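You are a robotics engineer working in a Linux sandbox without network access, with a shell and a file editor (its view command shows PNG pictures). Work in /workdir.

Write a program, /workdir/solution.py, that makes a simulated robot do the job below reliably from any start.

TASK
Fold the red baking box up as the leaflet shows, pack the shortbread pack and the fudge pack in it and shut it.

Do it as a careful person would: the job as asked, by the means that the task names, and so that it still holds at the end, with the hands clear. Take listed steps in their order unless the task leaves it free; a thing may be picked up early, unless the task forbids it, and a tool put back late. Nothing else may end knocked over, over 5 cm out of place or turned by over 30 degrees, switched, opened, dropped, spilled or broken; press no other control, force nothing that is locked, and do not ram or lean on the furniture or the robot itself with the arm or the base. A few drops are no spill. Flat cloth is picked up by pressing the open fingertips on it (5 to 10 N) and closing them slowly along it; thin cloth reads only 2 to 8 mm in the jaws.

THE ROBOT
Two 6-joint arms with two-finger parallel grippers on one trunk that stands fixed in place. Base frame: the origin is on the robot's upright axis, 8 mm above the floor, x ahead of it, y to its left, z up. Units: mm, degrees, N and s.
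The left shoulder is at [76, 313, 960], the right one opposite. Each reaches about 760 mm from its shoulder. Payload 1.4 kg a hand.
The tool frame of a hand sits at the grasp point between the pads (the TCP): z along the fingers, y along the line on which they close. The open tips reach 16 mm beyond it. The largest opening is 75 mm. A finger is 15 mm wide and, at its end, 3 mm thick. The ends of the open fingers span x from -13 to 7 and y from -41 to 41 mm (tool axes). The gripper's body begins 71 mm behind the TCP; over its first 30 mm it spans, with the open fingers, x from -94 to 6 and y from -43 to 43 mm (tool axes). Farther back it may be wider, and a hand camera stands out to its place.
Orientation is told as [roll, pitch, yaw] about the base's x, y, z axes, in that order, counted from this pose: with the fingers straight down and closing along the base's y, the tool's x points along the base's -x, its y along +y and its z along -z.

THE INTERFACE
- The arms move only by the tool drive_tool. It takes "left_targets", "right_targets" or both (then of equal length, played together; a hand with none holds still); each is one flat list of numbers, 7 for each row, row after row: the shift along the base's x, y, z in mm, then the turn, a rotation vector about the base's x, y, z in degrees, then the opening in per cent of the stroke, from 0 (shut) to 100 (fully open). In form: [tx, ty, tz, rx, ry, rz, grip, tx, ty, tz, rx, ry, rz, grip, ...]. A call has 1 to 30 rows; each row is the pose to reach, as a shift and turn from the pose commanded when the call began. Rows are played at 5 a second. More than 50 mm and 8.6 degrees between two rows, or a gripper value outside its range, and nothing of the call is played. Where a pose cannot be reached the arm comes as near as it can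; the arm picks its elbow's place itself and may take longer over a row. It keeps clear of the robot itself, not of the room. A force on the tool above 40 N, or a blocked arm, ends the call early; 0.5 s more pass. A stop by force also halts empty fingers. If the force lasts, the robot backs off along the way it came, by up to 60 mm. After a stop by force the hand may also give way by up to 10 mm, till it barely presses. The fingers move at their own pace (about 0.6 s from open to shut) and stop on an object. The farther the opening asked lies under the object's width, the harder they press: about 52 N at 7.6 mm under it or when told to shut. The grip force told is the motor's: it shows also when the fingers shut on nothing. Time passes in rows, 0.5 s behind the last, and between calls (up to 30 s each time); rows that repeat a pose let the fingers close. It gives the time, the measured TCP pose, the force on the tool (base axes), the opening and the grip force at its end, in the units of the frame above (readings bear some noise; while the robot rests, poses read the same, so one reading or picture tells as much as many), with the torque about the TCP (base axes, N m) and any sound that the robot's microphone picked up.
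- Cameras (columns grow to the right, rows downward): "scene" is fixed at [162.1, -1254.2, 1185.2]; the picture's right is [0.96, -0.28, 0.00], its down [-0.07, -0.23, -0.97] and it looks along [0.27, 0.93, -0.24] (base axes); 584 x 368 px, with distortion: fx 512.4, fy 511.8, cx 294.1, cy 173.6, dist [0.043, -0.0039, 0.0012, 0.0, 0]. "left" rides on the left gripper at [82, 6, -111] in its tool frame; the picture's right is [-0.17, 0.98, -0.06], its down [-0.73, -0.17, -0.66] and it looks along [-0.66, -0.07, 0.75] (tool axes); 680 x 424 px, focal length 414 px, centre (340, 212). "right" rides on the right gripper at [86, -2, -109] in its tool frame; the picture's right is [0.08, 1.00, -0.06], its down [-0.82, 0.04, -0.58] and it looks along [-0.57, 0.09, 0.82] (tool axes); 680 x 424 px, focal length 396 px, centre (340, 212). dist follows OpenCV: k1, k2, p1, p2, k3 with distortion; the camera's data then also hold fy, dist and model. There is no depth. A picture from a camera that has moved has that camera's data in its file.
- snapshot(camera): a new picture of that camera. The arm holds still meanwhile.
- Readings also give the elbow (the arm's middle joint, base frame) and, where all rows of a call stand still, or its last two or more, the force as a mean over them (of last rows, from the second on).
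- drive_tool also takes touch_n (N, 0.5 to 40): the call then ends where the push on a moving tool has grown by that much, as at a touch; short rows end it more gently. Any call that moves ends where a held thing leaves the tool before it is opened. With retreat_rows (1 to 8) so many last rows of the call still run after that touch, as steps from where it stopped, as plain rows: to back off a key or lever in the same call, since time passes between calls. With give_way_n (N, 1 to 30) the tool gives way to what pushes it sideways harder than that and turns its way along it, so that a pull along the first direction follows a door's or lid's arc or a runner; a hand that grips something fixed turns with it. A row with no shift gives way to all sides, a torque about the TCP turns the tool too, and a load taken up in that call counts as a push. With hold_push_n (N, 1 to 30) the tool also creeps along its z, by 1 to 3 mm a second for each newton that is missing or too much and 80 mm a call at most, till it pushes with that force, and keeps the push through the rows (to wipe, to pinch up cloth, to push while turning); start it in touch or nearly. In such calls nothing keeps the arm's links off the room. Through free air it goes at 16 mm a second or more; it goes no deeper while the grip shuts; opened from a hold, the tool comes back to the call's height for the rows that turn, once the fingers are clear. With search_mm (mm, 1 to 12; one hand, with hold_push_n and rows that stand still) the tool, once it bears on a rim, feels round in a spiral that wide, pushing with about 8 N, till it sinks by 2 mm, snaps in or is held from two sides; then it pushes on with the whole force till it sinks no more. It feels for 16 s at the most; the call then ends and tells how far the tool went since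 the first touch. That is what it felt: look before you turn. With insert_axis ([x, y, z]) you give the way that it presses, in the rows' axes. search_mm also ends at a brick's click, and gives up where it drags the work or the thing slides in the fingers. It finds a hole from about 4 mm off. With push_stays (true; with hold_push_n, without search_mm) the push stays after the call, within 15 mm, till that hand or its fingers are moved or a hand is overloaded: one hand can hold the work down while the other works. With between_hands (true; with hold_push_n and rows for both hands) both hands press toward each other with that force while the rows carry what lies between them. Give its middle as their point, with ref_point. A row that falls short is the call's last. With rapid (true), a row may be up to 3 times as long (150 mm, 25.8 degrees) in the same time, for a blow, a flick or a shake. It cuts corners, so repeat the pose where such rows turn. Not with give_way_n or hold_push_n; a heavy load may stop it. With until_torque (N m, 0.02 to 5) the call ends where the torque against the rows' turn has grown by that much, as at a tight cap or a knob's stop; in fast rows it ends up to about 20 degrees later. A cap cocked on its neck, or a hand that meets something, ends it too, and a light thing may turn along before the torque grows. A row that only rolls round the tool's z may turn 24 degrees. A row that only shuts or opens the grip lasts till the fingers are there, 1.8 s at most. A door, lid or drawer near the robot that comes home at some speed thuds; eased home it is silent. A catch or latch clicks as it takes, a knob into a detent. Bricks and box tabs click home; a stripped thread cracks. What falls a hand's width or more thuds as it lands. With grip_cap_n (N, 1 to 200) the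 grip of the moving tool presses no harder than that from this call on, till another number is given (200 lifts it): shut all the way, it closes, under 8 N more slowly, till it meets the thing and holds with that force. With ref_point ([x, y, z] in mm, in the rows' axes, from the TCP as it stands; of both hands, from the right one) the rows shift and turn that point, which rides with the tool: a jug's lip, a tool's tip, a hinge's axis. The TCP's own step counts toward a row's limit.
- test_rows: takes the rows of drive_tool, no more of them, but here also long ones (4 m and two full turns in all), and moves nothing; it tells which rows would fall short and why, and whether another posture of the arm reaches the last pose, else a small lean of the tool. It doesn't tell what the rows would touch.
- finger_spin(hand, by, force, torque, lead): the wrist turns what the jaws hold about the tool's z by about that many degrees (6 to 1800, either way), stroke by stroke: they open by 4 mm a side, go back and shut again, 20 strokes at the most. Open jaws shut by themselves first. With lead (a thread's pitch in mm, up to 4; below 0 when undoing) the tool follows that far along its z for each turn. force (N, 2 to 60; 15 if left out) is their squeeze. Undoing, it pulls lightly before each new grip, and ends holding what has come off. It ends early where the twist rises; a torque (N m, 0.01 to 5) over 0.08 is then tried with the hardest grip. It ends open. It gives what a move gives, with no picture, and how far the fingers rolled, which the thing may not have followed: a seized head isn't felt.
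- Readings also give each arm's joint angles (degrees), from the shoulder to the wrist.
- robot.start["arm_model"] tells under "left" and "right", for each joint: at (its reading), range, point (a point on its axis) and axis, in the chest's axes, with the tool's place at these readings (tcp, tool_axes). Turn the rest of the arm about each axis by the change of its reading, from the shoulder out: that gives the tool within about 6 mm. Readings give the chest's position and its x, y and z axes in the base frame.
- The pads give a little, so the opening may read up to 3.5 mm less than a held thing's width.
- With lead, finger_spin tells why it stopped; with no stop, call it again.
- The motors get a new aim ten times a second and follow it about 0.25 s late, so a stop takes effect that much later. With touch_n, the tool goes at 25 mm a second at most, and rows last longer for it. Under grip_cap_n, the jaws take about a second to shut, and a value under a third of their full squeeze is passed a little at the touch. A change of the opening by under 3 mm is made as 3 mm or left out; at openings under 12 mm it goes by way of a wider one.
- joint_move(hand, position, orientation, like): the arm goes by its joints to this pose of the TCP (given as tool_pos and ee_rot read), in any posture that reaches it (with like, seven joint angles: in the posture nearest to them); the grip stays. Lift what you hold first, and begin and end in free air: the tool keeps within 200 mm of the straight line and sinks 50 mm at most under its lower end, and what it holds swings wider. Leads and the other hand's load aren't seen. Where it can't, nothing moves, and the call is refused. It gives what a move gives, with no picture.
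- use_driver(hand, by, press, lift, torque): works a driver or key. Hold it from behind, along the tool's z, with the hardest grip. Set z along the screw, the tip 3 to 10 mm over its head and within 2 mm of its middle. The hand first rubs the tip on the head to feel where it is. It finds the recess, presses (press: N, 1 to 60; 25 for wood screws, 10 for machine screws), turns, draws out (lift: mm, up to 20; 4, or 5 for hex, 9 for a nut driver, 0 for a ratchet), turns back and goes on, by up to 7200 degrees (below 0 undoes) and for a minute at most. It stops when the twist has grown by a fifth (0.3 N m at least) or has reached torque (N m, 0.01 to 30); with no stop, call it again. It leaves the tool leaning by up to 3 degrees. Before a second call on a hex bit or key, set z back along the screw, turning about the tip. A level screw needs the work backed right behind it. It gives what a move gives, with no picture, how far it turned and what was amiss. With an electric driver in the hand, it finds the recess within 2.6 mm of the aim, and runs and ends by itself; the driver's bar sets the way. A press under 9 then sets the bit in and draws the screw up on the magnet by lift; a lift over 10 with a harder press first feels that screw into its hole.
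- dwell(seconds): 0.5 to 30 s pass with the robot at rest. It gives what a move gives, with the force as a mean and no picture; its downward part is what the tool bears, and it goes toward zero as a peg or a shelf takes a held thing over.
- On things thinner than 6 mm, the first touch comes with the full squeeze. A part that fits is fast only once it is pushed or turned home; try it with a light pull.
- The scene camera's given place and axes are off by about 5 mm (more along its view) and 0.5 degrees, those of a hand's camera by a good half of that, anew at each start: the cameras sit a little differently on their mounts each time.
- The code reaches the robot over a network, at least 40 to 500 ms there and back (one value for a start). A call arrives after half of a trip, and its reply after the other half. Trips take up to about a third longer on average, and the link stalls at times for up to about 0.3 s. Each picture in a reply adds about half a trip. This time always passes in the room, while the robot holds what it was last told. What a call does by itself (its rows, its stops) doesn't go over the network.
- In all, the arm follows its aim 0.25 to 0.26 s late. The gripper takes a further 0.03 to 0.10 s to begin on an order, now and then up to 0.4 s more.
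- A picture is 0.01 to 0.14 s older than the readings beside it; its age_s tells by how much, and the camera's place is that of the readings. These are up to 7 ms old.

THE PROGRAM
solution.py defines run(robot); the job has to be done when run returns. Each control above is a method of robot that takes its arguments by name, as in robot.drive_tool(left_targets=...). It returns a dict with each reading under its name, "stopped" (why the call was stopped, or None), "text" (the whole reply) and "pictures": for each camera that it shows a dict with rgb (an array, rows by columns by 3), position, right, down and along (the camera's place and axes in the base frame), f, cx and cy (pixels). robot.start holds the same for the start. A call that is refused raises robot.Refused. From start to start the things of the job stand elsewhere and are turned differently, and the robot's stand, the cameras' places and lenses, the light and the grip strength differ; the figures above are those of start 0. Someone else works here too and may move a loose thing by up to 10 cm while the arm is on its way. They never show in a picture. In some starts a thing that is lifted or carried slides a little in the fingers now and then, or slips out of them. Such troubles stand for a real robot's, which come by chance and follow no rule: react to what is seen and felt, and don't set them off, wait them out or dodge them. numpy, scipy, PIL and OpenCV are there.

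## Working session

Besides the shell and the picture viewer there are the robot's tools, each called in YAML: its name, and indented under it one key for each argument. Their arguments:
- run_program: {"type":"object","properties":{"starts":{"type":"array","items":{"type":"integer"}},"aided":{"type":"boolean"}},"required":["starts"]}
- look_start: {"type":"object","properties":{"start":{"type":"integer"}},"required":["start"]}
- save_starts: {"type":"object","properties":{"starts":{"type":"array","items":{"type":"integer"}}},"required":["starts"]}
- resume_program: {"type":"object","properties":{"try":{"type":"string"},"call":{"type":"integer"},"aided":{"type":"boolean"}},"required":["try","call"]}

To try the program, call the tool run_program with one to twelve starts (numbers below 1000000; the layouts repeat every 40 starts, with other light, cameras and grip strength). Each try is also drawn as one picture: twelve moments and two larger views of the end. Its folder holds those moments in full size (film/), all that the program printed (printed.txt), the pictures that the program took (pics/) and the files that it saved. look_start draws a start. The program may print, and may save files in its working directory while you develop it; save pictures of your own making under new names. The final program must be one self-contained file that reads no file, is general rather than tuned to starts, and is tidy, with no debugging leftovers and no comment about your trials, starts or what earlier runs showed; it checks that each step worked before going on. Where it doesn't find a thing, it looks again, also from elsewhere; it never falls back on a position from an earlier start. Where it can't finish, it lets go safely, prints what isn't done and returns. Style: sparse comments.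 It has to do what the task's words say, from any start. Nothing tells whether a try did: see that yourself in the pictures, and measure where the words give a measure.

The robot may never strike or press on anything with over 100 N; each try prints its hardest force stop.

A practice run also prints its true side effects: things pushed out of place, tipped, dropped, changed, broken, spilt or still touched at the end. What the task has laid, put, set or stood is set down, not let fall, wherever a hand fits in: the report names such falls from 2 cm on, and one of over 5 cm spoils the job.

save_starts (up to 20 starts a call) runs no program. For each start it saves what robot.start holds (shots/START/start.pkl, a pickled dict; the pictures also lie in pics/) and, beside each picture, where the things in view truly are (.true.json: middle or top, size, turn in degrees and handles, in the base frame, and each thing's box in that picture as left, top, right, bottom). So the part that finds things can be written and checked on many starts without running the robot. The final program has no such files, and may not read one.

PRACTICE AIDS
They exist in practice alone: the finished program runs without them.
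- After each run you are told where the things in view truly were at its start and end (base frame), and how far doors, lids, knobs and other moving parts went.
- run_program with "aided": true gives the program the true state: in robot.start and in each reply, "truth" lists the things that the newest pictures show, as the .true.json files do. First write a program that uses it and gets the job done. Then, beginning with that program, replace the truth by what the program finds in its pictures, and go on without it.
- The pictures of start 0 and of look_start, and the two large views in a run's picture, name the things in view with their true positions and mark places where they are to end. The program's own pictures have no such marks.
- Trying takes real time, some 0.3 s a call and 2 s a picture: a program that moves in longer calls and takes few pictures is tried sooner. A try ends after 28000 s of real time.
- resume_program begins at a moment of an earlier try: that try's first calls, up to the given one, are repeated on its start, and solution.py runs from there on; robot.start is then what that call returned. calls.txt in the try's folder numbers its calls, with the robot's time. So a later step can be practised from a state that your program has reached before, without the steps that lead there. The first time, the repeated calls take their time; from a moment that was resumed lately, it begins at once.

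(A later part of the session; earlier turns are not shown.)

```bash
cd /workdir && cat src/i_packs.py
```

```text
# ---------------------------------------------------------------- making room, and handling the packs

PACK_GRIP = 10.
NEAR, NARROW = 45., 64.
BLANK_AREA = np.array([[-135, -195], [135, 353]])
WORK_AREAS = np.array([[[-160, -325], [160, 390]], [[-65, 390], [65, 480]]])
READY_TO_PACK = {name: 90 * (name not in ('back', 'lid')) for name in CREASES}
GRASPS = sorted(((max(lean / 10, -lean / 2) + (roll / 6) ** 2 + (shift / 12) ** 2, lean, roll, shift) for lean in (-18, -9, 0, 10, 20, 28, 35)
                 for roll in range(-15, 16, 5) for shift in (-30, -15, 0, 15, 30)))


def gap_to_area(points, box, *areas):
    flat = ((points - box.origin) @ box.R)[:, :2]
    return min(np.linalg.norm(flat - np.clip(flat, *area), axis=1).min() for area in areas)


def nearer_hand(point):
    return 'left' if point[1] > 0 else 'right'


def box_path(box, goal, n):
    return [box.placed(*(box.origin + f * (goal.origin - box.origin))[:2], box.yaw + f * wrap(goal.yaw - box.yaw)) for f in np.linspace(0, 1, n)]


class Packer(Worker):
    def __init__(self, robot):
        super().__init__(robot)
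        self.packs, self.table, self.goal = {}, None, None

    def view(self, name, pic=None):
        view = super().view(name, pic)
        if name in HANDS and self.holds_pack(name):
            arm = self.arms[name]
            view.hide(arm.p + 1.3 * Pack((0, 0, 0), atan2(arm.R[1, 0], arm.R[0, 0])).points)
        return view

    def release(self, hand):
        """Sets down a pack or frees a panel that is still held."""
        arm = self.arms[hand]
        now = arm.now()
        if self.holds_pack(hand):
            self.set_down(hand, now.but(shift=(self.level + 6 - now.point[2]) * Z))
        elif arm.cap != UNCAPPED or arm.squeeze > 3 and arm.width > 1.5:
            arm.extra = np.zeros(6)
            self.move(hand, *[now.but(tighter=arm.width - arm.grip)] * 3)
            self.move(hand, now.but(width=min(STROKE, arm.width + 40)), grip_cap_n=UNCAPPED)

    def let_go(self):
        """Takes both hands clear; where one is in the other's way, that one goes first."""
        for k in range(6):
            with suppress(Blocked):
                for hand in sorted(HANDS, key=lambda hand: self.arms[hand].p[2], reverse=k % 2 == 0):
                    self.release(hand)
                    self.rest(hand)
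                return
        raise Unfinished('the hands are stuck')

    def insist(self, attempt, tries, failure):
        """Repeats an attempt, which is told its number, till it reports success."""
        for k in range(tries):
            try:
                if attempt(k):
                    return
            except Blocked:
                self.tracker.unsettle(8, 3, 10)
                self.let_go()
        raise Unfinished(failure)

    def survey(self):
        """Finds the blank, the table's edge and the packs, and chooses where to fold."""
        pictures, tracker = self.robot.start['pictures'], self.tracker
        for hand, arm in self.arms.items():
            self.mount[hand] = mount_error(pictures[hand], arm.p, arm.R, arm.width)[0]
        views = [self.view(name, pictures[name]) for name in ('scene', *HANDS)]
        found = find_blank(tracker, views)
        for k, more in enumerate(self.look_round()):
            views += more
            if found:
                tracker.unsettle(1, .5)
                for view in more:
                    tracker.follow(view)
            found = found or find_blank(tracker, views)
            if found and k > 2:
                break
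        else:
            raise Unfinished('the blank is not to be seen')
        for kind in PACKS:
            self.spot(kind, views)
        table = self.table = Table(tracker, views)
        way = np.sign(cos(tracker.box.yaw))
        self.away, (self.lid_hand, self.front_hand) = way * X, HANDS[::int(way)]
        borne = [table.crossing - way * y * sin(table.yaw) + margin for y, margin in ((-240, 15), (-80, 60), (60, 60), (340, 10))]
        self.goal = tracker.box.placed(np.clip(max(borne), 380, 412), -30 * way, 90 - 90 * way)

    def spot(self, kind, views, middle=(480, 0), reach=(320, 800)):
        level = np.array([*middle[:2], self.level + 2 * PACK_HALF[2]])
        self.packs.pop(kind, None)
        for ground, enough in GROUNDS:
            fits = [find_pack(kind, ground, view, self.tracker.camera(view)[0], level, reach) for view in views]
            likeness, place, yaw = max(fits, key=lambda fit: fit[0])
            if likeness > enough:
                self.packs[kind] = Pack(place, yaw)
                return True
        return False

    def locate(self, kind):
        if kind not in self.packs and not any(self.spot(kind, views + [self.view('scene')]) for views in self.look_round(2)):
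            raise Unfinished(f'the {kind} pack is not to be seen')
        return self.packs[kind]

    def obstacles(self, kind):
        return np.vstack([self.tracker.box.walls(), *(pack.points for name, pack in self.packs.items() if name != kind)])

    def best_grasp(self, pack, obstacles, hands=HANDS, limit=np.inf):
        """The hand and the most upright grasp that reach a pack."""
        slack = 3 if pack.gap_to(obstacles) < NEAR else -8
        for cost, *form in GRASPS:
            options = []
            for hand in hands:
                for way in (1, -1) * bool(cost <= limit and np.linalg.norm((pack.place - shoulder(hand))[:2]) < 740):
                    aim = pack.grasp(way, *form).but(width=NARROW)
                    room = self.room(hand, aim)
                    if room > 0:
                        room = min(room, *(gap_to_points(hand_balls(hand, aim) + rise * pack.up, obstacles) + slack for rise in (0, 20)))
                    if room > 0 and self.room(hand, aim.but(shift=65 * pack.up)) > 0:
                        options.append((room, hand, (way, *form)))
            if options:
                return max(options)[1:]
        return None

    def reaching(self, hand, point, force=(0, 0, 0)):
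        """An aim for the shut fingers that leans as far as the distance demands."""
        out = (point - shoulder(hand)) * [1, 1, 0]
        return Aim(point, tool(unit(out), np.clip((np.linalg.norm(out) - 420) / 4.6, 0, 38 if point[2] < self.level + 16 else 48)), 0, force=force)

    def draw_near(self, pack):
        """Draws in a pack that no grasp reaches: the shut fingers hook over its far edge, or else press on its top."""
        hand = nearer_hand(pack.place)
        across = np.cross(Z, unit((pack.place - shoulder(hand)) * [1, 1, 0]))
        way = unit((shoulder(hand) + [360, 120 * SIDE[hand], 0] - pack.place) * [1, 1, 0])
        rim = 1 / max(abs(way @ spin(2, pack.yaw)) / PACK_HALF)
        top = sorted(pack.place + .7 * (pack.points - pack.place), key=lambda point: np.linalg.norm(point - pack.place + rim * way))
        for point in (pack.place - (rim + 22) * way, pack.place - (rim + 10) * way, *top):
            aim = Aim(point, rot(-52 * across) @ tool(SIDE[hand] * across), 0)
            if self.room(hand, aim.but(shift=-12 * Z)) > 0:
                self.go(hand, aim.but(shift=70 * Z))
                self.move(hand, aim, aim.but(force=-3.5 * Z), aim.but(shift=80 * way, force=way - 3.5 * Z), step=6)
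                return
        raise Unfinished('a pack lies out of reach')

    def pry(self, pack, obstacles):
        """Parts a pack from what hems it in: one finger draws it off by its top while the other pushes the wall away."""
        hand, box = nearer_hand(pack.place), self.tracker.box
        toward = unit((min(obstacles - pack.place, key=np.linalg.norm) @ box.R) * [1, 1, 0])
        blade = max((np.cross(toward, s * Z) for s in (1, -1)), key=lambda blade: box.R @ blade @ (pack.place - shoulder(hand)))
        middle = (pack.place - box.origin) @ box.R
        at, top = Plane(self.tracker, middle, toward, blade, 10), middle[2]
        self.go(hand, at(0, 90, 12))
        self.move(hand, at(0, top + 10, 12))
        self.move(hand, at(0, top, 12), at(0, top, 12, press=5), at(-8, top, 12, 54, -1, -1, 5), at(-8, top + 5, 12, 44, -1), step=4)
        self.tracker.unsettle(10, 3)

    def home_in(self, hand, kind):
        """Follows a lying pack till it is seen from near its grasp."""
        for _ in range(4):
            pack = self.packs[kind]
            axes = [tool(unit((pack.place - shoulder(hand)) * [1, 1, 0]), lean) for lean in (12, 22)]
            if plan := self.best_grasp(pack, self.obstacles(kind), [hand]):
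                way, lean, _, _ = plan[1]
                axes.insert(0, pack.grasp(way, min(lean, 12), 0, 0).R)
            aims = [Aim(pack.place + far * R @ [.6, 0, -1], R, STROKE) for R in axes for far in range(60, 300, 20)]
            self.go(hand, self.first_within_reach(hand, [aim for aim in aims if aim.point[2] > self.level + 76]))
            self.look(hand)
            if not self.spot(kind, [self.last_view], pack.place, 130) or np.linalg.norm(self.packs[kind].place - pack.place) < 10:
                break
        return kind in self.packs

    def examine(self, hand, kind, place):
        """Looks from three sides for a pack that may have fallen against the box or on its face."""
        middle = np.array([*place[:2], self.level])
        out = unit((middle - shoulder(hand)) * [1, 1, 0])
        self.packs.pop(kind, None)
        self.tracker.unsettle(6, 3)
        for turns in ((-70, 70, 0), (-90, 90, 40)):
            sights = []
            for blade in (spin(2, turn) @ out for turn in turns):
                self.go(hand, self.first_within_reach(hand, [Aim(middle - 45 * blade - back * out + 150 * Z, tool(blade), STROKE) for back in range(0, 300, 20)]))
                self.look(hand)
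                sights.append((self.last_view, self.tracker.camera(self.last_view)[0]))
            for face in (kind, UNDERSIDES[kind]):
                likeness, pack = fit_fallen_pack(face, sights, middle)
                raised = pack.place[2] - self.level - 20
                if likeness > .7 and pack.up[2] > .6 and -10 < raised < 60:
                    self.packs[kind] = pack if raised > 6 else Pack(pack.place - raised * Z, pack.yaw)
                    return True
        return False

    def pick(self, kind):
        """Grips a pack where it is seen to lie; gives the hand and the way, lean and shift with which it holds it, or None."""
        pack = self.locate(kind)
        plan = self.best_grasp(pack, self.obstacles(kind))
        hand = plan[0] if plan else nearer_hand(pack.place)
        self.rest(OTHER[hand])
        if not (pack.gap_to(self.tracker.box.walls()) > NEAR and self.home_in(hand, kind) or self.examine(hand, kind, pack.place)):
            return None
        pack, obstacles = self.packs[kind], self.obstacles(kind)
        plan, hemmed = self.best_grasp(pack, obstacles, [hand]), pack.gap_to(obstacles) < NEAR
        if not plan:
            if not self.best_grasp(pack, obstacles[:0] if hemmed else obstacles):
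                self.draw_near(pack)
            elif not self.best_grasp(pack, obstacles):
                self.pry(pack, obstacles)
            return None
        way, lean, _, shift = plan[1]
        arm, aim = self.arms[hand], pack.grasp(*plan[1]).but(width=NARROW if hemmed else STROKE)
        self.travel({hand: aim.but(shift=(70 if hemmed else 55) * pack.up)})
        self.move(hand, aim.but(shift=26 * pack.up))
        self.settle(hand, 2.5, 1 + hemmed)
        if not hemmed or (arm.now().point - aim.point) @ pack.up < 32:
            self.move(hand, aim, step=7)
        if (arm.now().point - aim.point) @ pack.up < 11:
            self.close_on(hand, aim.but(width=52, tighter=30), PACK_GRIP)
        if self.holds_pack(hand):
            self.withdraw(hand, 110 * hemmed)
            return hand, way, np.clip(lean + way * pack.pitch, -18, 35), shift
        arm.extra = np.zeros(6)
        self.move(hand, arm.now().but(width=aim.width), aim.but(shift=50 * pack.up), grip_cap_n=UNCAPPED)
        if hemmed and pack.up[2] > .98:
            self.pry(pack, obstacles)
        return None

    def holds_pack(self, hand):
        arm = self.arms[hand]
        return arm.cap == PACK_GRIP and 42 < arm.width < 60 and arm.squeeze > 3

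    def carry(self, hand, aim, height):
        """Takes the held pack to that height above the aim; False if it is lost on the way."""
        self.withdraw(hand, height + 4)
        if self.holds_pack(hand):
            self.travel({hand: aim.but(shift=height * Z, width=52, tighter=30, force=Z)}, 24)
        return self.holds_pack(hand)

    def set_down(self, hand, aim):
        """False if the pack slips out on the way down."""
        gently = all(self.holds_pack(hand) and self.move(hand, aim.but(shift=height * Z, width=52, tighter=30), step=step)
                     for height, step in ((30, 10), (10, 7), (-3, 4)))
        loose = self.arms[hand].now().but(width=62)
        self.move(hand, loose, loose, grip_cap_n=UNCAPPED)
        self.withdraw(hand)
        return gently

    def parking_place(self, kind, hand, way, lean, shift):
        """The best free spot for a held pack, and the hand's aim there."""
        table, path = self.table, box_path(self.tracker.box, self.goal, 7)
        obstacles, spots = self.obstacles(kind), []
        for place in level_grid([440, 420 * SIDE[hand], self.level + 20], (220, 220), 20).reshape(-1, 3):
            for turn in (0, 45, -45, 90, -90):
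                pack = Pack(place, turn + 90 - 90 * way)
                behind, along = table.place(pack.points).T
                if behind.min() > 8 and behind.max() < 380:
                    detour = 1000 * (gap_to_area(pack.points, self.goal, *WORK_AREAS) < 12) + 2 * max(abs(along.mean()) - 420, 0)
                    spots.append((detour + abs(np.linalg.norm((place - shoulder(hand))[:2]) - 380) + abs(place[1]) + abs(turn), pack))
        for _, pack in sorted(spots, key=lambda spot: spot[0]):
            aim = pack.grasp(way, lean, 0, shift)
            if (pack.gap_to(obstacles) > 30 and all(gap_to_area(pack.points, box, BLANK_AREA) > 25 for box in path)
                    and (abs(table.place(pack.place)[1]) < 425 or table.looks_bare(pack.points)) and self.room(hand, aim) > 0):
                return pack, aim
        raise Unfinished(f'there is no room for the {kind} pack')

    def clear_away(self, kind, sliding):
        """Sets a pack aside if it lies where the blank is to slide, where the hands are to work or where they could not get it later."""
        def attempt(_):
            pack = self.locate(kind)
            if sliding:
                free = all(gap_to_area(pack.points, box, BLANK_AREA) > 15 for box in box_path(self.tracker.box, self.goal, 7))
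            else:
                free = gap_to_area(pack.points, self.goal, *WORK_AREAS) > 0 and self.best_grasp(pack, self.goal.folded(READY_TO_PACK).walls(), limit=4)
            if not free and (held := self.pick(kind)):
                hand, (pack, aim) = held[0], self.parking_place(kind, *held)
                del self.packs[kind]
                if self.carry(hand, aim, 32 if self.angle('left side') + self.angle('right side') < 45 else 64):
                    self.set_down(hand, aim)
                    self.spot(kind, [self.view(hand)], pack.place, 60)
            return free
        self.insist(attempt, 8, f'the {kind} pack cannot be set aside')

    def slide(self, path, spots):
        """Presses on the box at these spots, one for each hand, and slides it along the path; the hand that goes less far presses less."""
        tracks = {hand: np.array([box.at(*spot, HALF_CARD) for box in path]) for hand, spot in spots.items()}
        ways = {hand: np.linalg.norm(track[-1] - track[0]) + 1 for hand, track in tracks.items()}
        presses = {hand: max(3., 14 * way / max(ways.values())) for hand, way in ways.items()}
        for hand, track in tracks.items():
            self.move(hand, self.reaching(hand, track[0] + 12 * Z), step=20)
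            self.move(hand, *(self.reaching(hand, track[0], -force * Z) for force in (0, 3, presses[hand])), step=5)
        orders = {}
        for hand, track in tracks.items():
            steps = np.diff(track, axis=0)
            pulls = steps / np.maximum(np.linalg.norm(steps, axis=1, keepdims=True), 12 / len(steps))
            stages = [(track[0], .4 * pulls[0]), (track[0], .8 * pulls[0]), *zip(track[1:], pulls)]
            orders[hand] = self.arms[hand].orders([self.reaching(hand, point + 7 * pull, presses[hand] * (.44 * pull - Z)) for point, pull in stages])
        self.play(orders)
        for hand in spots:
            if self.arms[hand].aim:
                self.settle(hand, 8, 1, 2)
        self.play({hand: self.arms[hand].orders([self.arms[hand].now().but(force=-share * press * Z) for share in (1, 1, .4, 0)])
                   for hand, press in presses.items()})
        self.tracker.x[[0, 1, YAW]] = *path[-1].origin[:2], path[-1].yaw
        self.tracker.unsettle(15, 5)

    def sliding_plan(self):
        """A path toward the goal, and the spots at which both hands, or else one, can press all along it."""
        box = self.tracker.box
        across = (0, -55, 55, -105, 105) if self.angle('left side') + self.angle('right side') < 45 else (0,)

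        def within_reach(hand, rows, path):
            spots = sorted(((x, y) for y in rows for x in across if panel_at(np.array([x, y])) >= 0), key=lambda spot: np.hypot(spot[0], spot[1] - rows[0]))
            return next((spot for spot in spots if all(self.table.place(pose.at(*spot))[0] > 25 and self.room(hand, self.reaching(hand, pose.at(*spot))) > 3
                                                       for pose in path[::4] + path[-1:])), None)
        path = box_path(box, self.goal, int((np.linalg.norm(self.goal.origin - box.origin) + 3 * abs(wrap(self.goal.yaw - box.yaw))) / 10) + 3)
        for part in (path, path[:len(path) // 2 + 1]):
            spots = {self.front_hand: within_reach(self.front_hand, (-20, -60) if len(across) == 1 else (-60, -115, 0), part),
                     self.lid_hand: within_reach(self.lid_hand, (250, 290, 210), part)}
            if all(spots.values()):
                return part, spots
        shift = self.goal.at(0, 70) - box.at(0, 70)
        shift += self.table.R @ X * max(0, 60 - self.table.place(box.at(0, 230) + shift)[0])
        path = box_path(box, box.placed(*(box.origin + shift)[:2], box.yaw), int(np.linalg.norm(shift) / 10) + 3)
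        for hand in sorted(HANDS, key=lambda hand: np.linalg.norm(box.at(0, 70) - shoulder(hand))):
            if spot := within_reach(hand, (60, 0, 170), path):
                return path, {hand: spot}
        raise Unfinished('the box lies out of reach')

    def in_place(self, shift, turn):
        box = self.tracker.box
        return np.linalg.norm((box.at(0, 70) - self.goal.at(0, 70))[:2] * [1, .6]) < shift and abs(wrap(box.yaw - self.goal.yaw)) < turn

    def arrange(self):
        """Slides the box to where both hands can work on it, with the packs out of the way."""
        def attempt(k):
            if self.in_place(12 + k, 3 + k / 3):
                return True
            for kind in PACKS:
                self.clear_away(kind, True)
            path, spots = self.sliding_plan()
            self.rest(*(hand for hand in HANDS if hand not in spots or self.arms[hand].p[1] * SIDE[hand] < 100 and k == 0))
            for hand in spots:
                self.withdraw(hand, 100)
            self.travel({hand: self.reaching(hand, path[0].at(*spot, 100)) for hand, spot in spots.items()})
            if not any([self.look(hand) for hand in spots]):
                self.seek_box(next(iter(spots)))
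            if max(np.linalg.norm(self.tracker.box.at(*spot) - path[0].at(*spot)) for spot in spots.values()) < 15:
                self.slide(box_path(self.tracker.box, path[-1], len(path)), spots)
                for hand in spots:
                    self.withdraw(hand, 100)
                if not any([self.look(hand) for hand in spots]):
                    self.seek_box(next(iter(spots)))
            return False
        self.insist(attempt, 10, 'the box cannot be slid into reach')
        for kind in PACKS:
            self.clear_away(kind, False)

    def pack_in(self, kind, y):
        """Lays a pack across the box, y from its middle."""
        def berth():
            return Pack(self.tracker.box.at(0, y, HALF_CARD + 20), self.tracker.box.yaw)

        def lay(hand, form):
            if not self.carry(hand, berth().grasp(*form), 66):
                return False
            if not self.look(hand):
                self.seek_box(hand)
            if not self.carry(hand, berth().grasp(*form), 56):
                return False
            self.settle(hand, 2, 2)
            return self.set_down(hand, berth().grasp(*form))

        def attempt(_):
            if not (held := self.pick(kind)):
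                return False
            hand, _, lean, shift = held
            forms = [(self.away[0], lean, 0, shift) for lean in np.linspace(lean, 10, 6)]
            try:
                if not lay(hand, next((form for form in forms if self.room(hand, berth().grasp(*form).but(shift=60 * Z)) > -4), forms[0])):
                    return False
            finally:
                now = self.arms[hand].now()
                self.packs[kind] = Pack([*now.point[:2], self.level + 20], atan2(now.R[1, 0], now.R[0, 0]))
            self.approach(hand, self.plane(-45, y, Y, 5)(0, 115, 0, STROKE, 0))
            if not (self.spot(kind, [self.last_view], berth().place, 60) or self.examine(hand, kind, berth().place)):
                return False
            inside = (self.packs[kind].points - self.tracker.box.origin) @ self.tracker.box.R
            return (abs(inside - [0, 8, 0]) < [77, 80, 40]).all()
        self.insist(attempt, 9, f'the {kind} pack cannot be laid in the box')
```

```bash
cd /workdir && cat src/j_fold.py
```

```text
# ---------------------------------------------------------------- folding

PINCH_TILTS = (-1.7, -2., -1.2, -2.4, -1.7, -.6, -3., -2.)


def panel_length(name):
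    _, point, out, outline = PANELS[name]
    return ((np.array(outline) - point) @ out).max() - 3 * (name == 'inner')


class Folder(Packer):
    def across(self, hand, name):
        """The plane across a crease that lies on the table, facing its panel's free edge."""
        _, point, out, _ = PANELS[name]
        middle, out = np.array([*point, 0.]), np.array([*out, 0.])
        blade = self.away if out[1] else Y if hand == self.front_hand else -Y
        return Plane(self.tracker, middle - blade * (50 if 'side' in name else 28 if 'wing' in name else 0), out, blade, 12)

    def lifted(self, name):
        """Whether a panel can be pushed on from outside; a low wing would take the lid up with it."""
        return self.angle(name) > (55 if 'wing' in name else 16)

    def pinch(self, hand, name, attempt, rolls=(33, 30, 27, 24)):
        """Pinches a panel's edge against a finger pressed behind its crease and rolls it up; True if it is lifted."""
        at, arm, length = self.across(hand, name), self.arms[hand], panel_length(name)
        tilt, floor, wide = PINCH_TILTS[attempt % len(PINCH_TILTS)], HALF_CARD + 1.1, 74
        foot = start = length + 4 - wide
        if arm.halted or np.linalg.norm(at.fingertip(arm, -1) - [foot, floor + 10, 0]) > 20:
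            self.approach(hand, at(foot, 80, tilt, wide, -1), *[name] * (attempt > 0))
        self.move(hand, at(foot, floor + 10, tilt, wide, -1))
        if not self.look(hand, name):
            self.withdraw(hand)
            return False
        if self.lifted(name):
            return True
        self.move(hand, at(foot, floor + 5, tilt, wide, -1))
        self.settle(hand, 2, 2, 0)
        self.move(hand, *(at(foot, floor, tilt, wide, -1, push, press) for push, press in ((0, 0), (0, 4), (-4, 23))), step=6)
        self.feel(hand, -at.leading, floor)
        arm.extra = np.zeros(6)
        foot, _, aside = at.fingertip(arm, -1)
        self.move(hand, at(foot, floor, tilt, wide, -1, -4, 23, aside))
        span = at.fingertip(arm) - at.fingertip(arm, -1)
        trim = np.clip(tilt - atan2(span[1], span[0]), -1.5, 1.5)

        def rolled(roll):
            chord = -foot * cos(roll) + np.sqrt(length ** 2 - (foot * sin(roll)) ** 2)
            return at(foot, floor, roll + trim, chord, -1, -4.5, 23, aside, tighter=25)
        top = next((roll for roll in rolls if self.room(hand, rolled(roll)) > 0), rolls[-1])
        self.move(hand, *[rolled(tilt)] * 3, rolled(tilt + 4), rolled(top), step=7, grip_cap_n=13)
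        foot, rest = at.fingertip(arm, -1)[0], min(self.angle(name) + 19 * (arm.squeeze > 4), 45)
        # Short of 60 degrees from the jaws' line, the edge would jam on the pad instead of sliding.
        if 'wing' in name and self.angle(name) > 22 and arm.width + foot * cos(top) < length * cos(60) and not arm.halted:
            self.move(hand, rolled(top).but(width=18, tighter=0), step=2, grip_cap_n=UNCAPPED)
            rest = 74
        self.move(hand, at(foot, floor, top, wide, -1, 0, 10, aside), at(foot, floor + 12, top, wide, -1, aside=aside),
                  at(start, floor + 12, 0, wide, -1), grip_cap_n=UNCAPPED)
        self.tracker.expect(name, rest, 5)
        return self.lifted(name) and not arm.halted

    def bend(self, hand, name, top, moment, press):
        """Pushes a lifted panel over to the angle top and presses it there, since the card springs back by nearly half.

        The trailing finger hooks over the free edge, so that the leading one cannot slide down the panel."""
        at, length = self.across(hand, name), panel_length(name)
        lever, begin, raised = length - 10, np.clip(self.angle(name) - 4, 18, 80), 0

        def on(angle, force):
            width, up = np.interp(angle, (55, 90, 120), (60, 24, 13)), np.interp(angle, (90, 120), (raised, 0))
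            if angle < 90:
                return at(length * cos(angle) + HALF_CARD, up + length * sin(angle) - 9, 0, width, 1, -force, -.2 * force * cos(angle))
            return at(lever * cos(angle) + HALF_CARD * sin(angle), up + lever * sin(angle) - 3 * cos(angle), 0, width, 1,
                      -force * sin(angle), -force * cos(angle))
        if at.fingertip(self.arms[hand])[1] > 40 or 'wing' in name:
            self.tracker.expect('lid', self.angle('lid'), 3 if hangs_on(name, 'lid') else .3)
            self.approach(hand, at(length * cos(begin) + 10, 80, 0, STROKE))
            raised = max(at.place(self.tracker.box.crease(name)[0])[1] - 4, 0)
            self.move(hand, at(length * cos(begin) + 10, raised + length * sin(begin) - 9, 0, 70))
        elif begin < 55:
            self.move(hand, at(length + 5, length * sin(begin) - 9, 0, 72), step=6)
        if begin < 55:
            self.move(hand, on(begin, 0), on(begin + 12, 2), on(55, moment / length), on(65, moment / length), step=6)
            self.settle(hand, 3, 1)
        for angles in ((80, 90, 102), (112, 122), (135,)):
            if angles[0] <= top:
                self.move(hand, *(on(min(angle, top), moment / lever * np.clip((angle - begin) / 60, 0, 1)) for angle in angles), step=5)
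                self.settle(hand, 3, 3)
        if top > 135:
            self.move(hand, on(min(top, 155), moment / lever), on(top, moment / lever), step=4)
        if press:
            self.move(hand, on(top, 0).but(force=at(0, 0, push=-14 * sin(top), press=press).force))
        self.arms[hand].extra = np.zeros(6)
        self.move(hand, *(on(angle, 2.5) for angle in (160, 135) if angle < top), at(0, length - 8, 0, 30), at(24, length - 8, 0, 60), at(24, 80, 0, 60))

    def fold_up(self, hand, name, enough, bends, lookout, hold):
        """Raises a lying panel till it rests at enough degrees; bends holds top, moment, press and the rest angle that they give."""
        done = []

        def attempt(k):
            hold()
            if not self.lifted(name) and not self.pinch(hand, name, k):
                return False
            *recipe, rest = bends[min(len(done), len(bends) - 1)]
            self.bend(hand, name, *recipe)
            ears = [ear for ear in CREASES if PANELS[ear][0] == name]
            for crease in (name, *ears):
                self.tracker.expect(crease, rest if crease == name else -24, 10)
            if lookout:
                self.inspect(hand, lookout, name)
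            else:
                self.approach(hand, self.across(hand, name)(24, 80, 0, 60), name)
            if self.angle(name) > rest - 25:
                done.append(k)
            return self.angle(name) > enough - min(len(done) - 1, 4)
        self.insist(attempt, 24, f'the {name} does not stand up')

    def hold_base(self, hand, press=24.):
        y, facing, roll = (72, -Y, 28) if hand == self.lid_hand else (-20, Y, 20)
        if self.angle('left back ear') > 45:
            y = min(y, 42)
        self.hold_in_place(hand, self.plane(-15, y, facing), HALF_CARD, roll, 0, press)

    def hold_back(self):
        self.hold_in_place(self.front_hand, self.plane(0, 80, Y, 10), 2.5, 0, 70)

    def hold_in_place(self, *hold):
        for _ in range(3):
            self.hold(*hold)
            if self.in_place(22, 8):
                return
            self.rest(*HANDS)
            self.arrange()
        raise Unfinished('the box does not stay in its place')

    def fold_sides(self):
        for name in ('right side', 'left side'):
            self.fold_up(self.front_hand, name, 83, ((153, 195, 25, 86), (156, 195, 28, 88)), -115, lambda: self.hold_base(self.lid_hand))

    def turn_ear(self, hand, name):
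        """Sweeps an ear in with the shut fingers, then squeezes it against its wall."""
        _, (x, y), _, _ = PANELS[name]
        plane = Plane(self.tracker, (0, 0), -np.sign(x) * X, -np.sign(y) * Y, 38)

        def at(x, y, z, width, roll=0, finger=1, push=0., nudge=0.):
            return plane(-x, z, roll, width, finger, push, aside=-y, nudge=nudge)
        self.approach(hand, at(50, 126, 80, STROKE))
        self.move(hand, at(114, 62, 66, 0, 2), at(110, 62, 14, 0, 6))
        self.move(hand, at(106, 95, 12, 0, 8), at(92, 120, 12, 0, 15, 1, 1), at(74, 120, 12, 0, 15, 1, 1.5), at(61, 112, 12, 0, 15, 1, 1, .6),
                  at(56, 100, 12, 0, 15, 1, .3, 1), step=5)
        self.move(hand, at(58, 101, 18, 20), at(58, 101, 18, 62), at(56, 82, 18, 62, 0, 1, 0, 1), at(63, 66, 18, 52, 0, 1, -.5, 1), step=5)
        self.move(hand, *(at(88.5, 58, 18, width, 0, -1) for width in (26, 9, 9)), step=4)
        self.move(hand, at(88.5, 56, 18, STROKE, 0, -1), step=6)
        self.move(hand, at(100, 56, 18, STROKE, 0, -1), at(100, 50, 80, STROKE, 0, -1))
        self.tracker.expect(name, 92, 6)

    def turn_ears(self, end):
        hand, lookout, press = (self.lid_hand, 115, 18) if end == 'back' else (self.front_hand, -115, 24)
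        ears = [f'right {end} ear', f'left {end} ear']

        def attempt(k):
            self.hold_base(OTHER[hand], press)
            for ear in ears:
                if self.angle(ear) < (87.5 - k if k else 70):
                    self.turn_ear(hand, ear)
            self.inspect(hand, lookout, *ears)
            return min(map(self.angle, ears)) >= 86.5 - k
        self.insist(attempt, 6, f'the {end} ears do not stay in')

    def fold_ears(self):
        self.turn_ears('back')
        self.turn_ears('front')

    def raise_front(self, hand, at):
        """Gets under the inner wall's lifted edge and swings it up together with the front wall."""
        def under(angle, radius):
            return at(-radius * cos(angle) - 3 * sin(angle), radius * sin(angle), 42 - angle / 5, 0, 1, 2 * sin(angle) + .5 * cos(angle), -2.6 * cos(angle))
        if at.fingertip(self.arms[hand])[1] > 40:
            self.approach(hand, at(-115, 110, 42, STROKE))
        self.move(hand, at(-115, 30, 42))
        self.move(hand, at(-115, 4, 42), at(-113, .5, 42, press=2), at(-91, .5, 42, push=1.5, press=1), step=5)
        self.move(hand, *(under(angle, np.interp(angle, (10, 60), (89, 78))) for angle in (10, 20, 30, 45, 60, 75)), under(99, 82), step=8)
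        for name, angle in (('front', 87), ('rim', 12), ('inner', 17)):
            self.tracker.expect(name, angle, 8)

    def roll_in(self, hand, at, again):
        """Rolls the rim and the inner wall over the ears, while the trailing finger backs the front wall."""
        def over(angle, radius=34., roll=22):
            ahead = radius * sin(angle) - 3 * cos(angle)
            return at(ahead + 2.6, 48 + radius * cos(angle), roll, ahead + .7 * roll, 1, 5 * cos(angle + 15), 5 * sin(angle + 15))
        if again:
            self.approach(hand, at(-42, 75, 35, 60, -1))
            self.move(hand, at(-42, 30, 35, 55, -1), at(-25, 30, 35, 55, -1, 1), at(-2, 30, 35, 52, -1, 5.5), step=6)
        else:
            self.move(hand, over(30, 31), over(45, 31), over(60, 31), over(75, 32), step=4)
        self.move(hand, over(90), over(105), over(120), over(135, roll=10), step=4)
        self.move(hand, at(25.6, 20, 0, 29, 1, -1, 5), step=4)
        self.move(hand, *[at(19.6, 18, 0, 19, press=4)] * 2, grip_cap_n=15)
        self.move(hand, at(25.6, 9, 0, 28, press=3), step=4)
        for cap in (20, 30, 40, UNCAPPED):
            if self.arms[hand].width > 12:
                self.move(hand, *[at(4, 8)] * 3, step=30, grip_cap_n=cap)
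        # The tabs find their slots only under a light squeeze, with the inner finger drawing them down.
        for cap in (25, 15, 9):
            self.move(hand, *[at(4, 7, -6, press=8)] * 3, grip_cap_n=cap)
        self.move(hand, at(21.6, 16, 0, 36), at(21.6, 66, 0, 36), grip_cap_n=UNCAPPED)
        for name, angle in (('front', 90), ('rim', 80), ('inner', 100), ('left side', 89), ('right side', 89)):
            self.tracker.expect(name, angle, 6)

    def seat(self, hand):
        """Presses on the rim till both tabs have clicked home."""
        at = Plane(self.tracker, -87 * Y, X, Y)
        self.approach(hand, at(0, 85, 0, STROKE, 0))
        for x in (0, 48, -48):
            self.move(hand, at(x, 64))
            self.move(hand, *(at(x, 50, press=press) for press in (0, 3, 22)), step=4)
            self.move(hand, at(x, 50), at(x, 64), step=6)
            if self.clicks != 1:
                break
        return self.clicks >= 2

    def fold_front(self):
        hand, at = self.front_hand, self.plane(0, -91.6, Y)

        def roll(k):
            self.hold_base(self.lid_hand)
            if self.angle('front') < 30 and not self.pinch(hand, 'inner', k, (30, 27, 24)):
                return False
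            self.raise_front(hand, at)
            if self.look(hand, 'front') and self.angle('front') < 45:
                self.tracker.expect('rim', 2, 5)
                self.inspect(hand, -170, 'front', 'inner')
                return False
            self.roll_in(hand, at, False)
            return True

        def lock(k):
            self.hold_base(self.lid_hand)
            if k:
                self.roll_in(hand, at, True)
            return self.seat(hand)
        self.clicks = 0
        self.insist(roll, 14, 'the front wall cannot be raised')
        self.insist(lock, 6, 'the front wall does not lock')
        for name in ('front', 'rim', 'inner'):
            self.tracker.expect(name, 89.5, 1)

    def lift_lid(self, hand, top, end):
        """Takes the lid by its flap, lifts it till the back wall stands at the angle top, and lets go at the angle end."""
        at, back, fresh = self.plane(0, 91.6, -Y, 25), self.angle('back'), top > 80

        def grip(angle, width, depth=24., pull=0., short=0.):
            flap = np.clip(self.angle('flap') - 10, 35 - angle, 104 - angle) if fresh else min(self.angle('flap') + 2, 126 - angle)
            ahead, up, _ = at.place(self.tracker.box.folded({'back': angle, 'lid': 0, 'flap': flap}).at(0, 312.5 + depth, 0, 'flap'))
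            return at(ahead - short, max(up, 17.5), 90 - angle - flap, width, 0, -pull * cos(angle + 15), -pull * sin(angle + 15))
        self.approach(hand, grip(back, STROKE, 110), 'flap')
        short = np.clip(44 - self.angle('flap'), 0, 22)
        self.move(hand, grip(back, 36, 55, 0, short))
        self.move(hand, grip(back, 36, 26, 0, short), grip(back, 36), step=6)
        self.close_on(hand, grip(back + 2, 0), 14)
        # The pull keeps the lid in line with the back wall till the wall's own crease has given way.
        self.move(hand, *(grip(max(angle, back), 0, pull=5 * fresh) for angle in (10, 24, 38)), step=14)
        self.move(hand, *(grip(angle, 0, pull=2.5 * fresh) for angle in np.linspace(50, top, 3)), step=16)
        self.move(hand, *(grip(angle, 0) for angle in np.linspace(top, end, 4)[1:]), step=18)
        self.move(hand, grip(end, 50), grip(end, 50, 75), grip_cap_n=UNCAPPED)
        self.tracker.expect('lid', 0, 3)

    def fold_back(self):
        """Stands the back wall up with the lid, then lays it down again to get at the wings."""
        hand, at = self.lid_hand, self.plane(0, 91.6, -Y, 8)

        def upon(angle, force):
            return at(-200 * cos(angle), 200 * sin(angle) + HALF_CARD, .3 * angle, 0, 1, -force * sin(angle), force * cos(angle))

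        def attempt(k):
            self.hold_base(self.front_hand)
            if not self.lifted('flap') and not self.pinch(hand, 'flap', k):
                return False
            self.lift_lid(hand, 95, 36)
            self.tracker.expect('back', 31, 10)
            self.approach(hand, at(-165, 235, 16), 'back')
            raised = self.angle('back') > 22
            self.move(hand, upon(55, 0), *(upon(angle, .8) for angle in (45, 30, 15, 0)), upon(0, 10), step=16)
            self.tracker.expect('back', 0, .5)
            self.tracker.expect('lid', 0, 2)
            return raised
        # An ear that stands out over the crease would wedge the wall.
        self.turn_ears('back')
        self.insist(attempt, 14, 'the back wall cannot be raised')

    def fold_wings(self):
        hand = self.lid_hand
        self.withdraw(hand)
        self.fold_up(hand, 'flap', 45, ((112, 185, 0, 60),), None, lambda: self.hold_base(self.front_hand))
        for name in ('right wing', 'left wing'):
            self.fold_up(hand, name, 89, ((174, 190, 10, 93), (177, 190, 16, 95)), 320, self.hold_back)

    def on_lid(self, at, angle, radius, roll, moment=0., width=0., finger=1, above=0.):
        return at(radius * sin(angle) - 3 * cos(angle), 48 + radius * cos(angle) + HALF_CARD * sin(angle) + above, roll, width, finger,
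                  moment / radius * cos(angle), moment / radius * sin(angle))

    def nudge_ears(self, hand):
        """Pushes the back ears in line, in case a pack has brushed them."""
        for x in (50, -50):
            at = self.plane(x, 91.6, -Y, 8)
            self.go(hand, at(-36, 70, 15))
            self.move(hand, at(-36, 22, 15))
            self.move(hand, at(4, 22, 15, push=.5), at(-10, 22, 15), step=6)

    def swing_lid(self, hand, at):
        def under(angle, radius=195.):
            return at(-radius * cos(angle) - 3 * sin(angle), radius * sin(angle), 50 - angle / 10, 0, 1, angle / 100 * sin(angle), -angle / 100 * cos(angle))
        self.move(hand, at(-268, 8, 50), step=18)
        self.move(hand, under(2, 212), under(10, 205), under(20), under(30))
        self.move(hand, *map(under, (45, 60, 75, 90)), step=16)
        self.move(hand, *(self.on_lid(at, angle, 148, 41 - angle / 5, 180) for angle in (15, 30, 45)), step=10)
        self.move(hand, self.on_lid(at, 60, 148, 29, 180), step=6)
        self.tracker.expect('back', 90, 2)
        self.tracker.expect('lid', 60, 4)

    def tuck(self):
        """One hand backs the box; the other stands astride the lid's front crease, curls the flap in and presses the lid home."""
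        front, back, at = self.front_hand, self.lid_hand, self.plane(0, 91.6, -Y)
        arm = self.arms[front]

        def astride(lid, flap, depth, pull, press):
            box = self.tracker.box.folded({'back': 88, 'lid': lid, 'flap': flap})
            rear = at.place(box.at(0, 267.5, -HALF_CARD, 'lid'))
            span = at.place(box.at(0, 312.5 + depth, -HALF_CARD, 'flap')) - rear
            return at(*rear[:2], atan2(span[1], span[0]), np.linalg.norm(span), -1, -pull, press)

        def sinks(*aims):
            self.move(front, *aims, step=4)
            arm.extra = np.zeros(6)
            return arm.now(aims[-1].finger).point[2] < aims[-1].point[2] + 7 and arm.squeeze < 10

        def curl(pull):
            self.move(front, *(astride(72, flap, 28, share * pull, 1.4) for flap, share in ((40, 0), (60, 0), (80, .5), (95, .83), (108, 1))), step=4)
            self.settle(front, 3)
            return sinks(astride(82, 108, 28, pull, 2)) and sinks(astride(84, 95, 18, 1, 2), astride(86, 80, 6, 0, 2))
        self.move(back, self.on_lid(at, 69, 105, 40, 180), step=8)
        self.tracker.expect('lid', 71, 4)
        self.move(front, at(232, 130, -20, 74), self.on_lid(at, 70, 141, -20, 0, 74, -1, 40))
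        self.look(front)
        self.move(front, self.on_lid(at, 70, 141, -20, 90, 74, -1), step=6)
        self.move(back, self.on_lid(at, 55, 100, 40), at(-33, 70, 20), at(-20, 20, 5), at(-12, 8, 5))
        self.move(back, at(-12, -HALF_CARD, 5), at(-12, -HALF_CARD, 5, push=2, press=16), step=4)
        if not any(map(curl, (3, 2.5, 3.5))):
            raise Blocked('the flap does not go in')
        self.move(front, self.on_lid(at, 89, 128, 8, 200, 45, -1), step=4)
        self.settle(front, 2, 3, 10)
        self.move(front, self.on_lid(at, 89, 128, 8, 0, 45, -1), self.on_lid(at, 90, 150, -10, 0, STROKE, -1, 90))
        self.move(back, at(-12, -HALF_CARD, 5), at(-24, 10, 15), at(-80, 110, 20))
        for name, angle in (('back', 88), ('lid', 90), ('flap', 89)):
            self.tracker.expect(name, angle, 3)

    def shut(self):
        hand, at, rim = self.lid_hand, self.plane(0, 91.6, -Y, 8), self.plane(0, -88, Y)

        def swing(k):
            self.hold(self.front_hand, rim, 51, 30, 0, 10)
            if self.angle('back') < (3.5 if k else 20):
                self.nudge_ears(hand)
                self.lift_lid(hand, 66, 20)
            self.approach(hand, at(-280, 140, 42, STROKE), 'back')
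            if self.angle('back') < 3.5:
                return False
            self.swing_lid(hand, at)
            self.move(self.front_hand, rim(0, 51, 30), rim(-50, 71, 30))
            return True

        def attempt(_):
            self.rest(hand)
            if self.angle('back') + self.angle('lid') < 145:
                self.insist(swing, 5, 'the lid cannot be lifted')
            else:
                self.go(self.front_hand, at(232, 130, -20, 74))
                self.go(hand, self.on_lid(at, 30, 120, 40))
                self.move(hand, self.on_lid(at, 50, 110, 40, 100))
            self.tuck()
            return self.looks_shut()
        self.insist(attempt, 5, 'the lid does not stay shut')

    def looks_shut(self):
        self.inspect(self.front_hand, -125, 'lid')
        if any(self.spot(kind, [self.last_view], self.tracker.box.origin, 70) for kind in PACKS):
            self.tracker.expect('back', 48, 8)
            self.tracker.expect('lid', 35, 12)
        return self.angle('back') + self.angle('lid') > 170

    def pack(self):
        self.rest(*HANDS)
        self.tracker.unsettle(3, 1.5)
        self.tracker.expect('back', 1, 2)
        for kind, y in zip(sorted(PACKS, key=lambda kind: self.locate(kind).place[1] * self.away[0]), (-29, 39)):
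            self.pack_in(kind, y)


def run(robot):
    job = Folder(robot)
    steps = [('find the things', job.survey), ('make room', job.arrange), ('raise the side walls', job.fold_sides),
             ('turn the ears in', job.fold_ears), ('lock the front wall', job.fold_front), ('raise the back wall', job.fold_back),
             ('fold the wings and the flap', job.fold_wings), ('pack the box', job.pack), ('shut the lid', job.shut)]
    try:
        while steps:
            steps[0][1]()
            steps.pop(0)
    except (Unfinished, robot.Refused) as reason:
        print(f'Stopped: {reason}. Not done: {", ".join(name for name, _ in steps)}.')
    try:
        job.let_go()
    except (Unfinished, robot.Refused) as reason:
        print(f'Stopped: {reason}. Not done: take the hands clear.')
```

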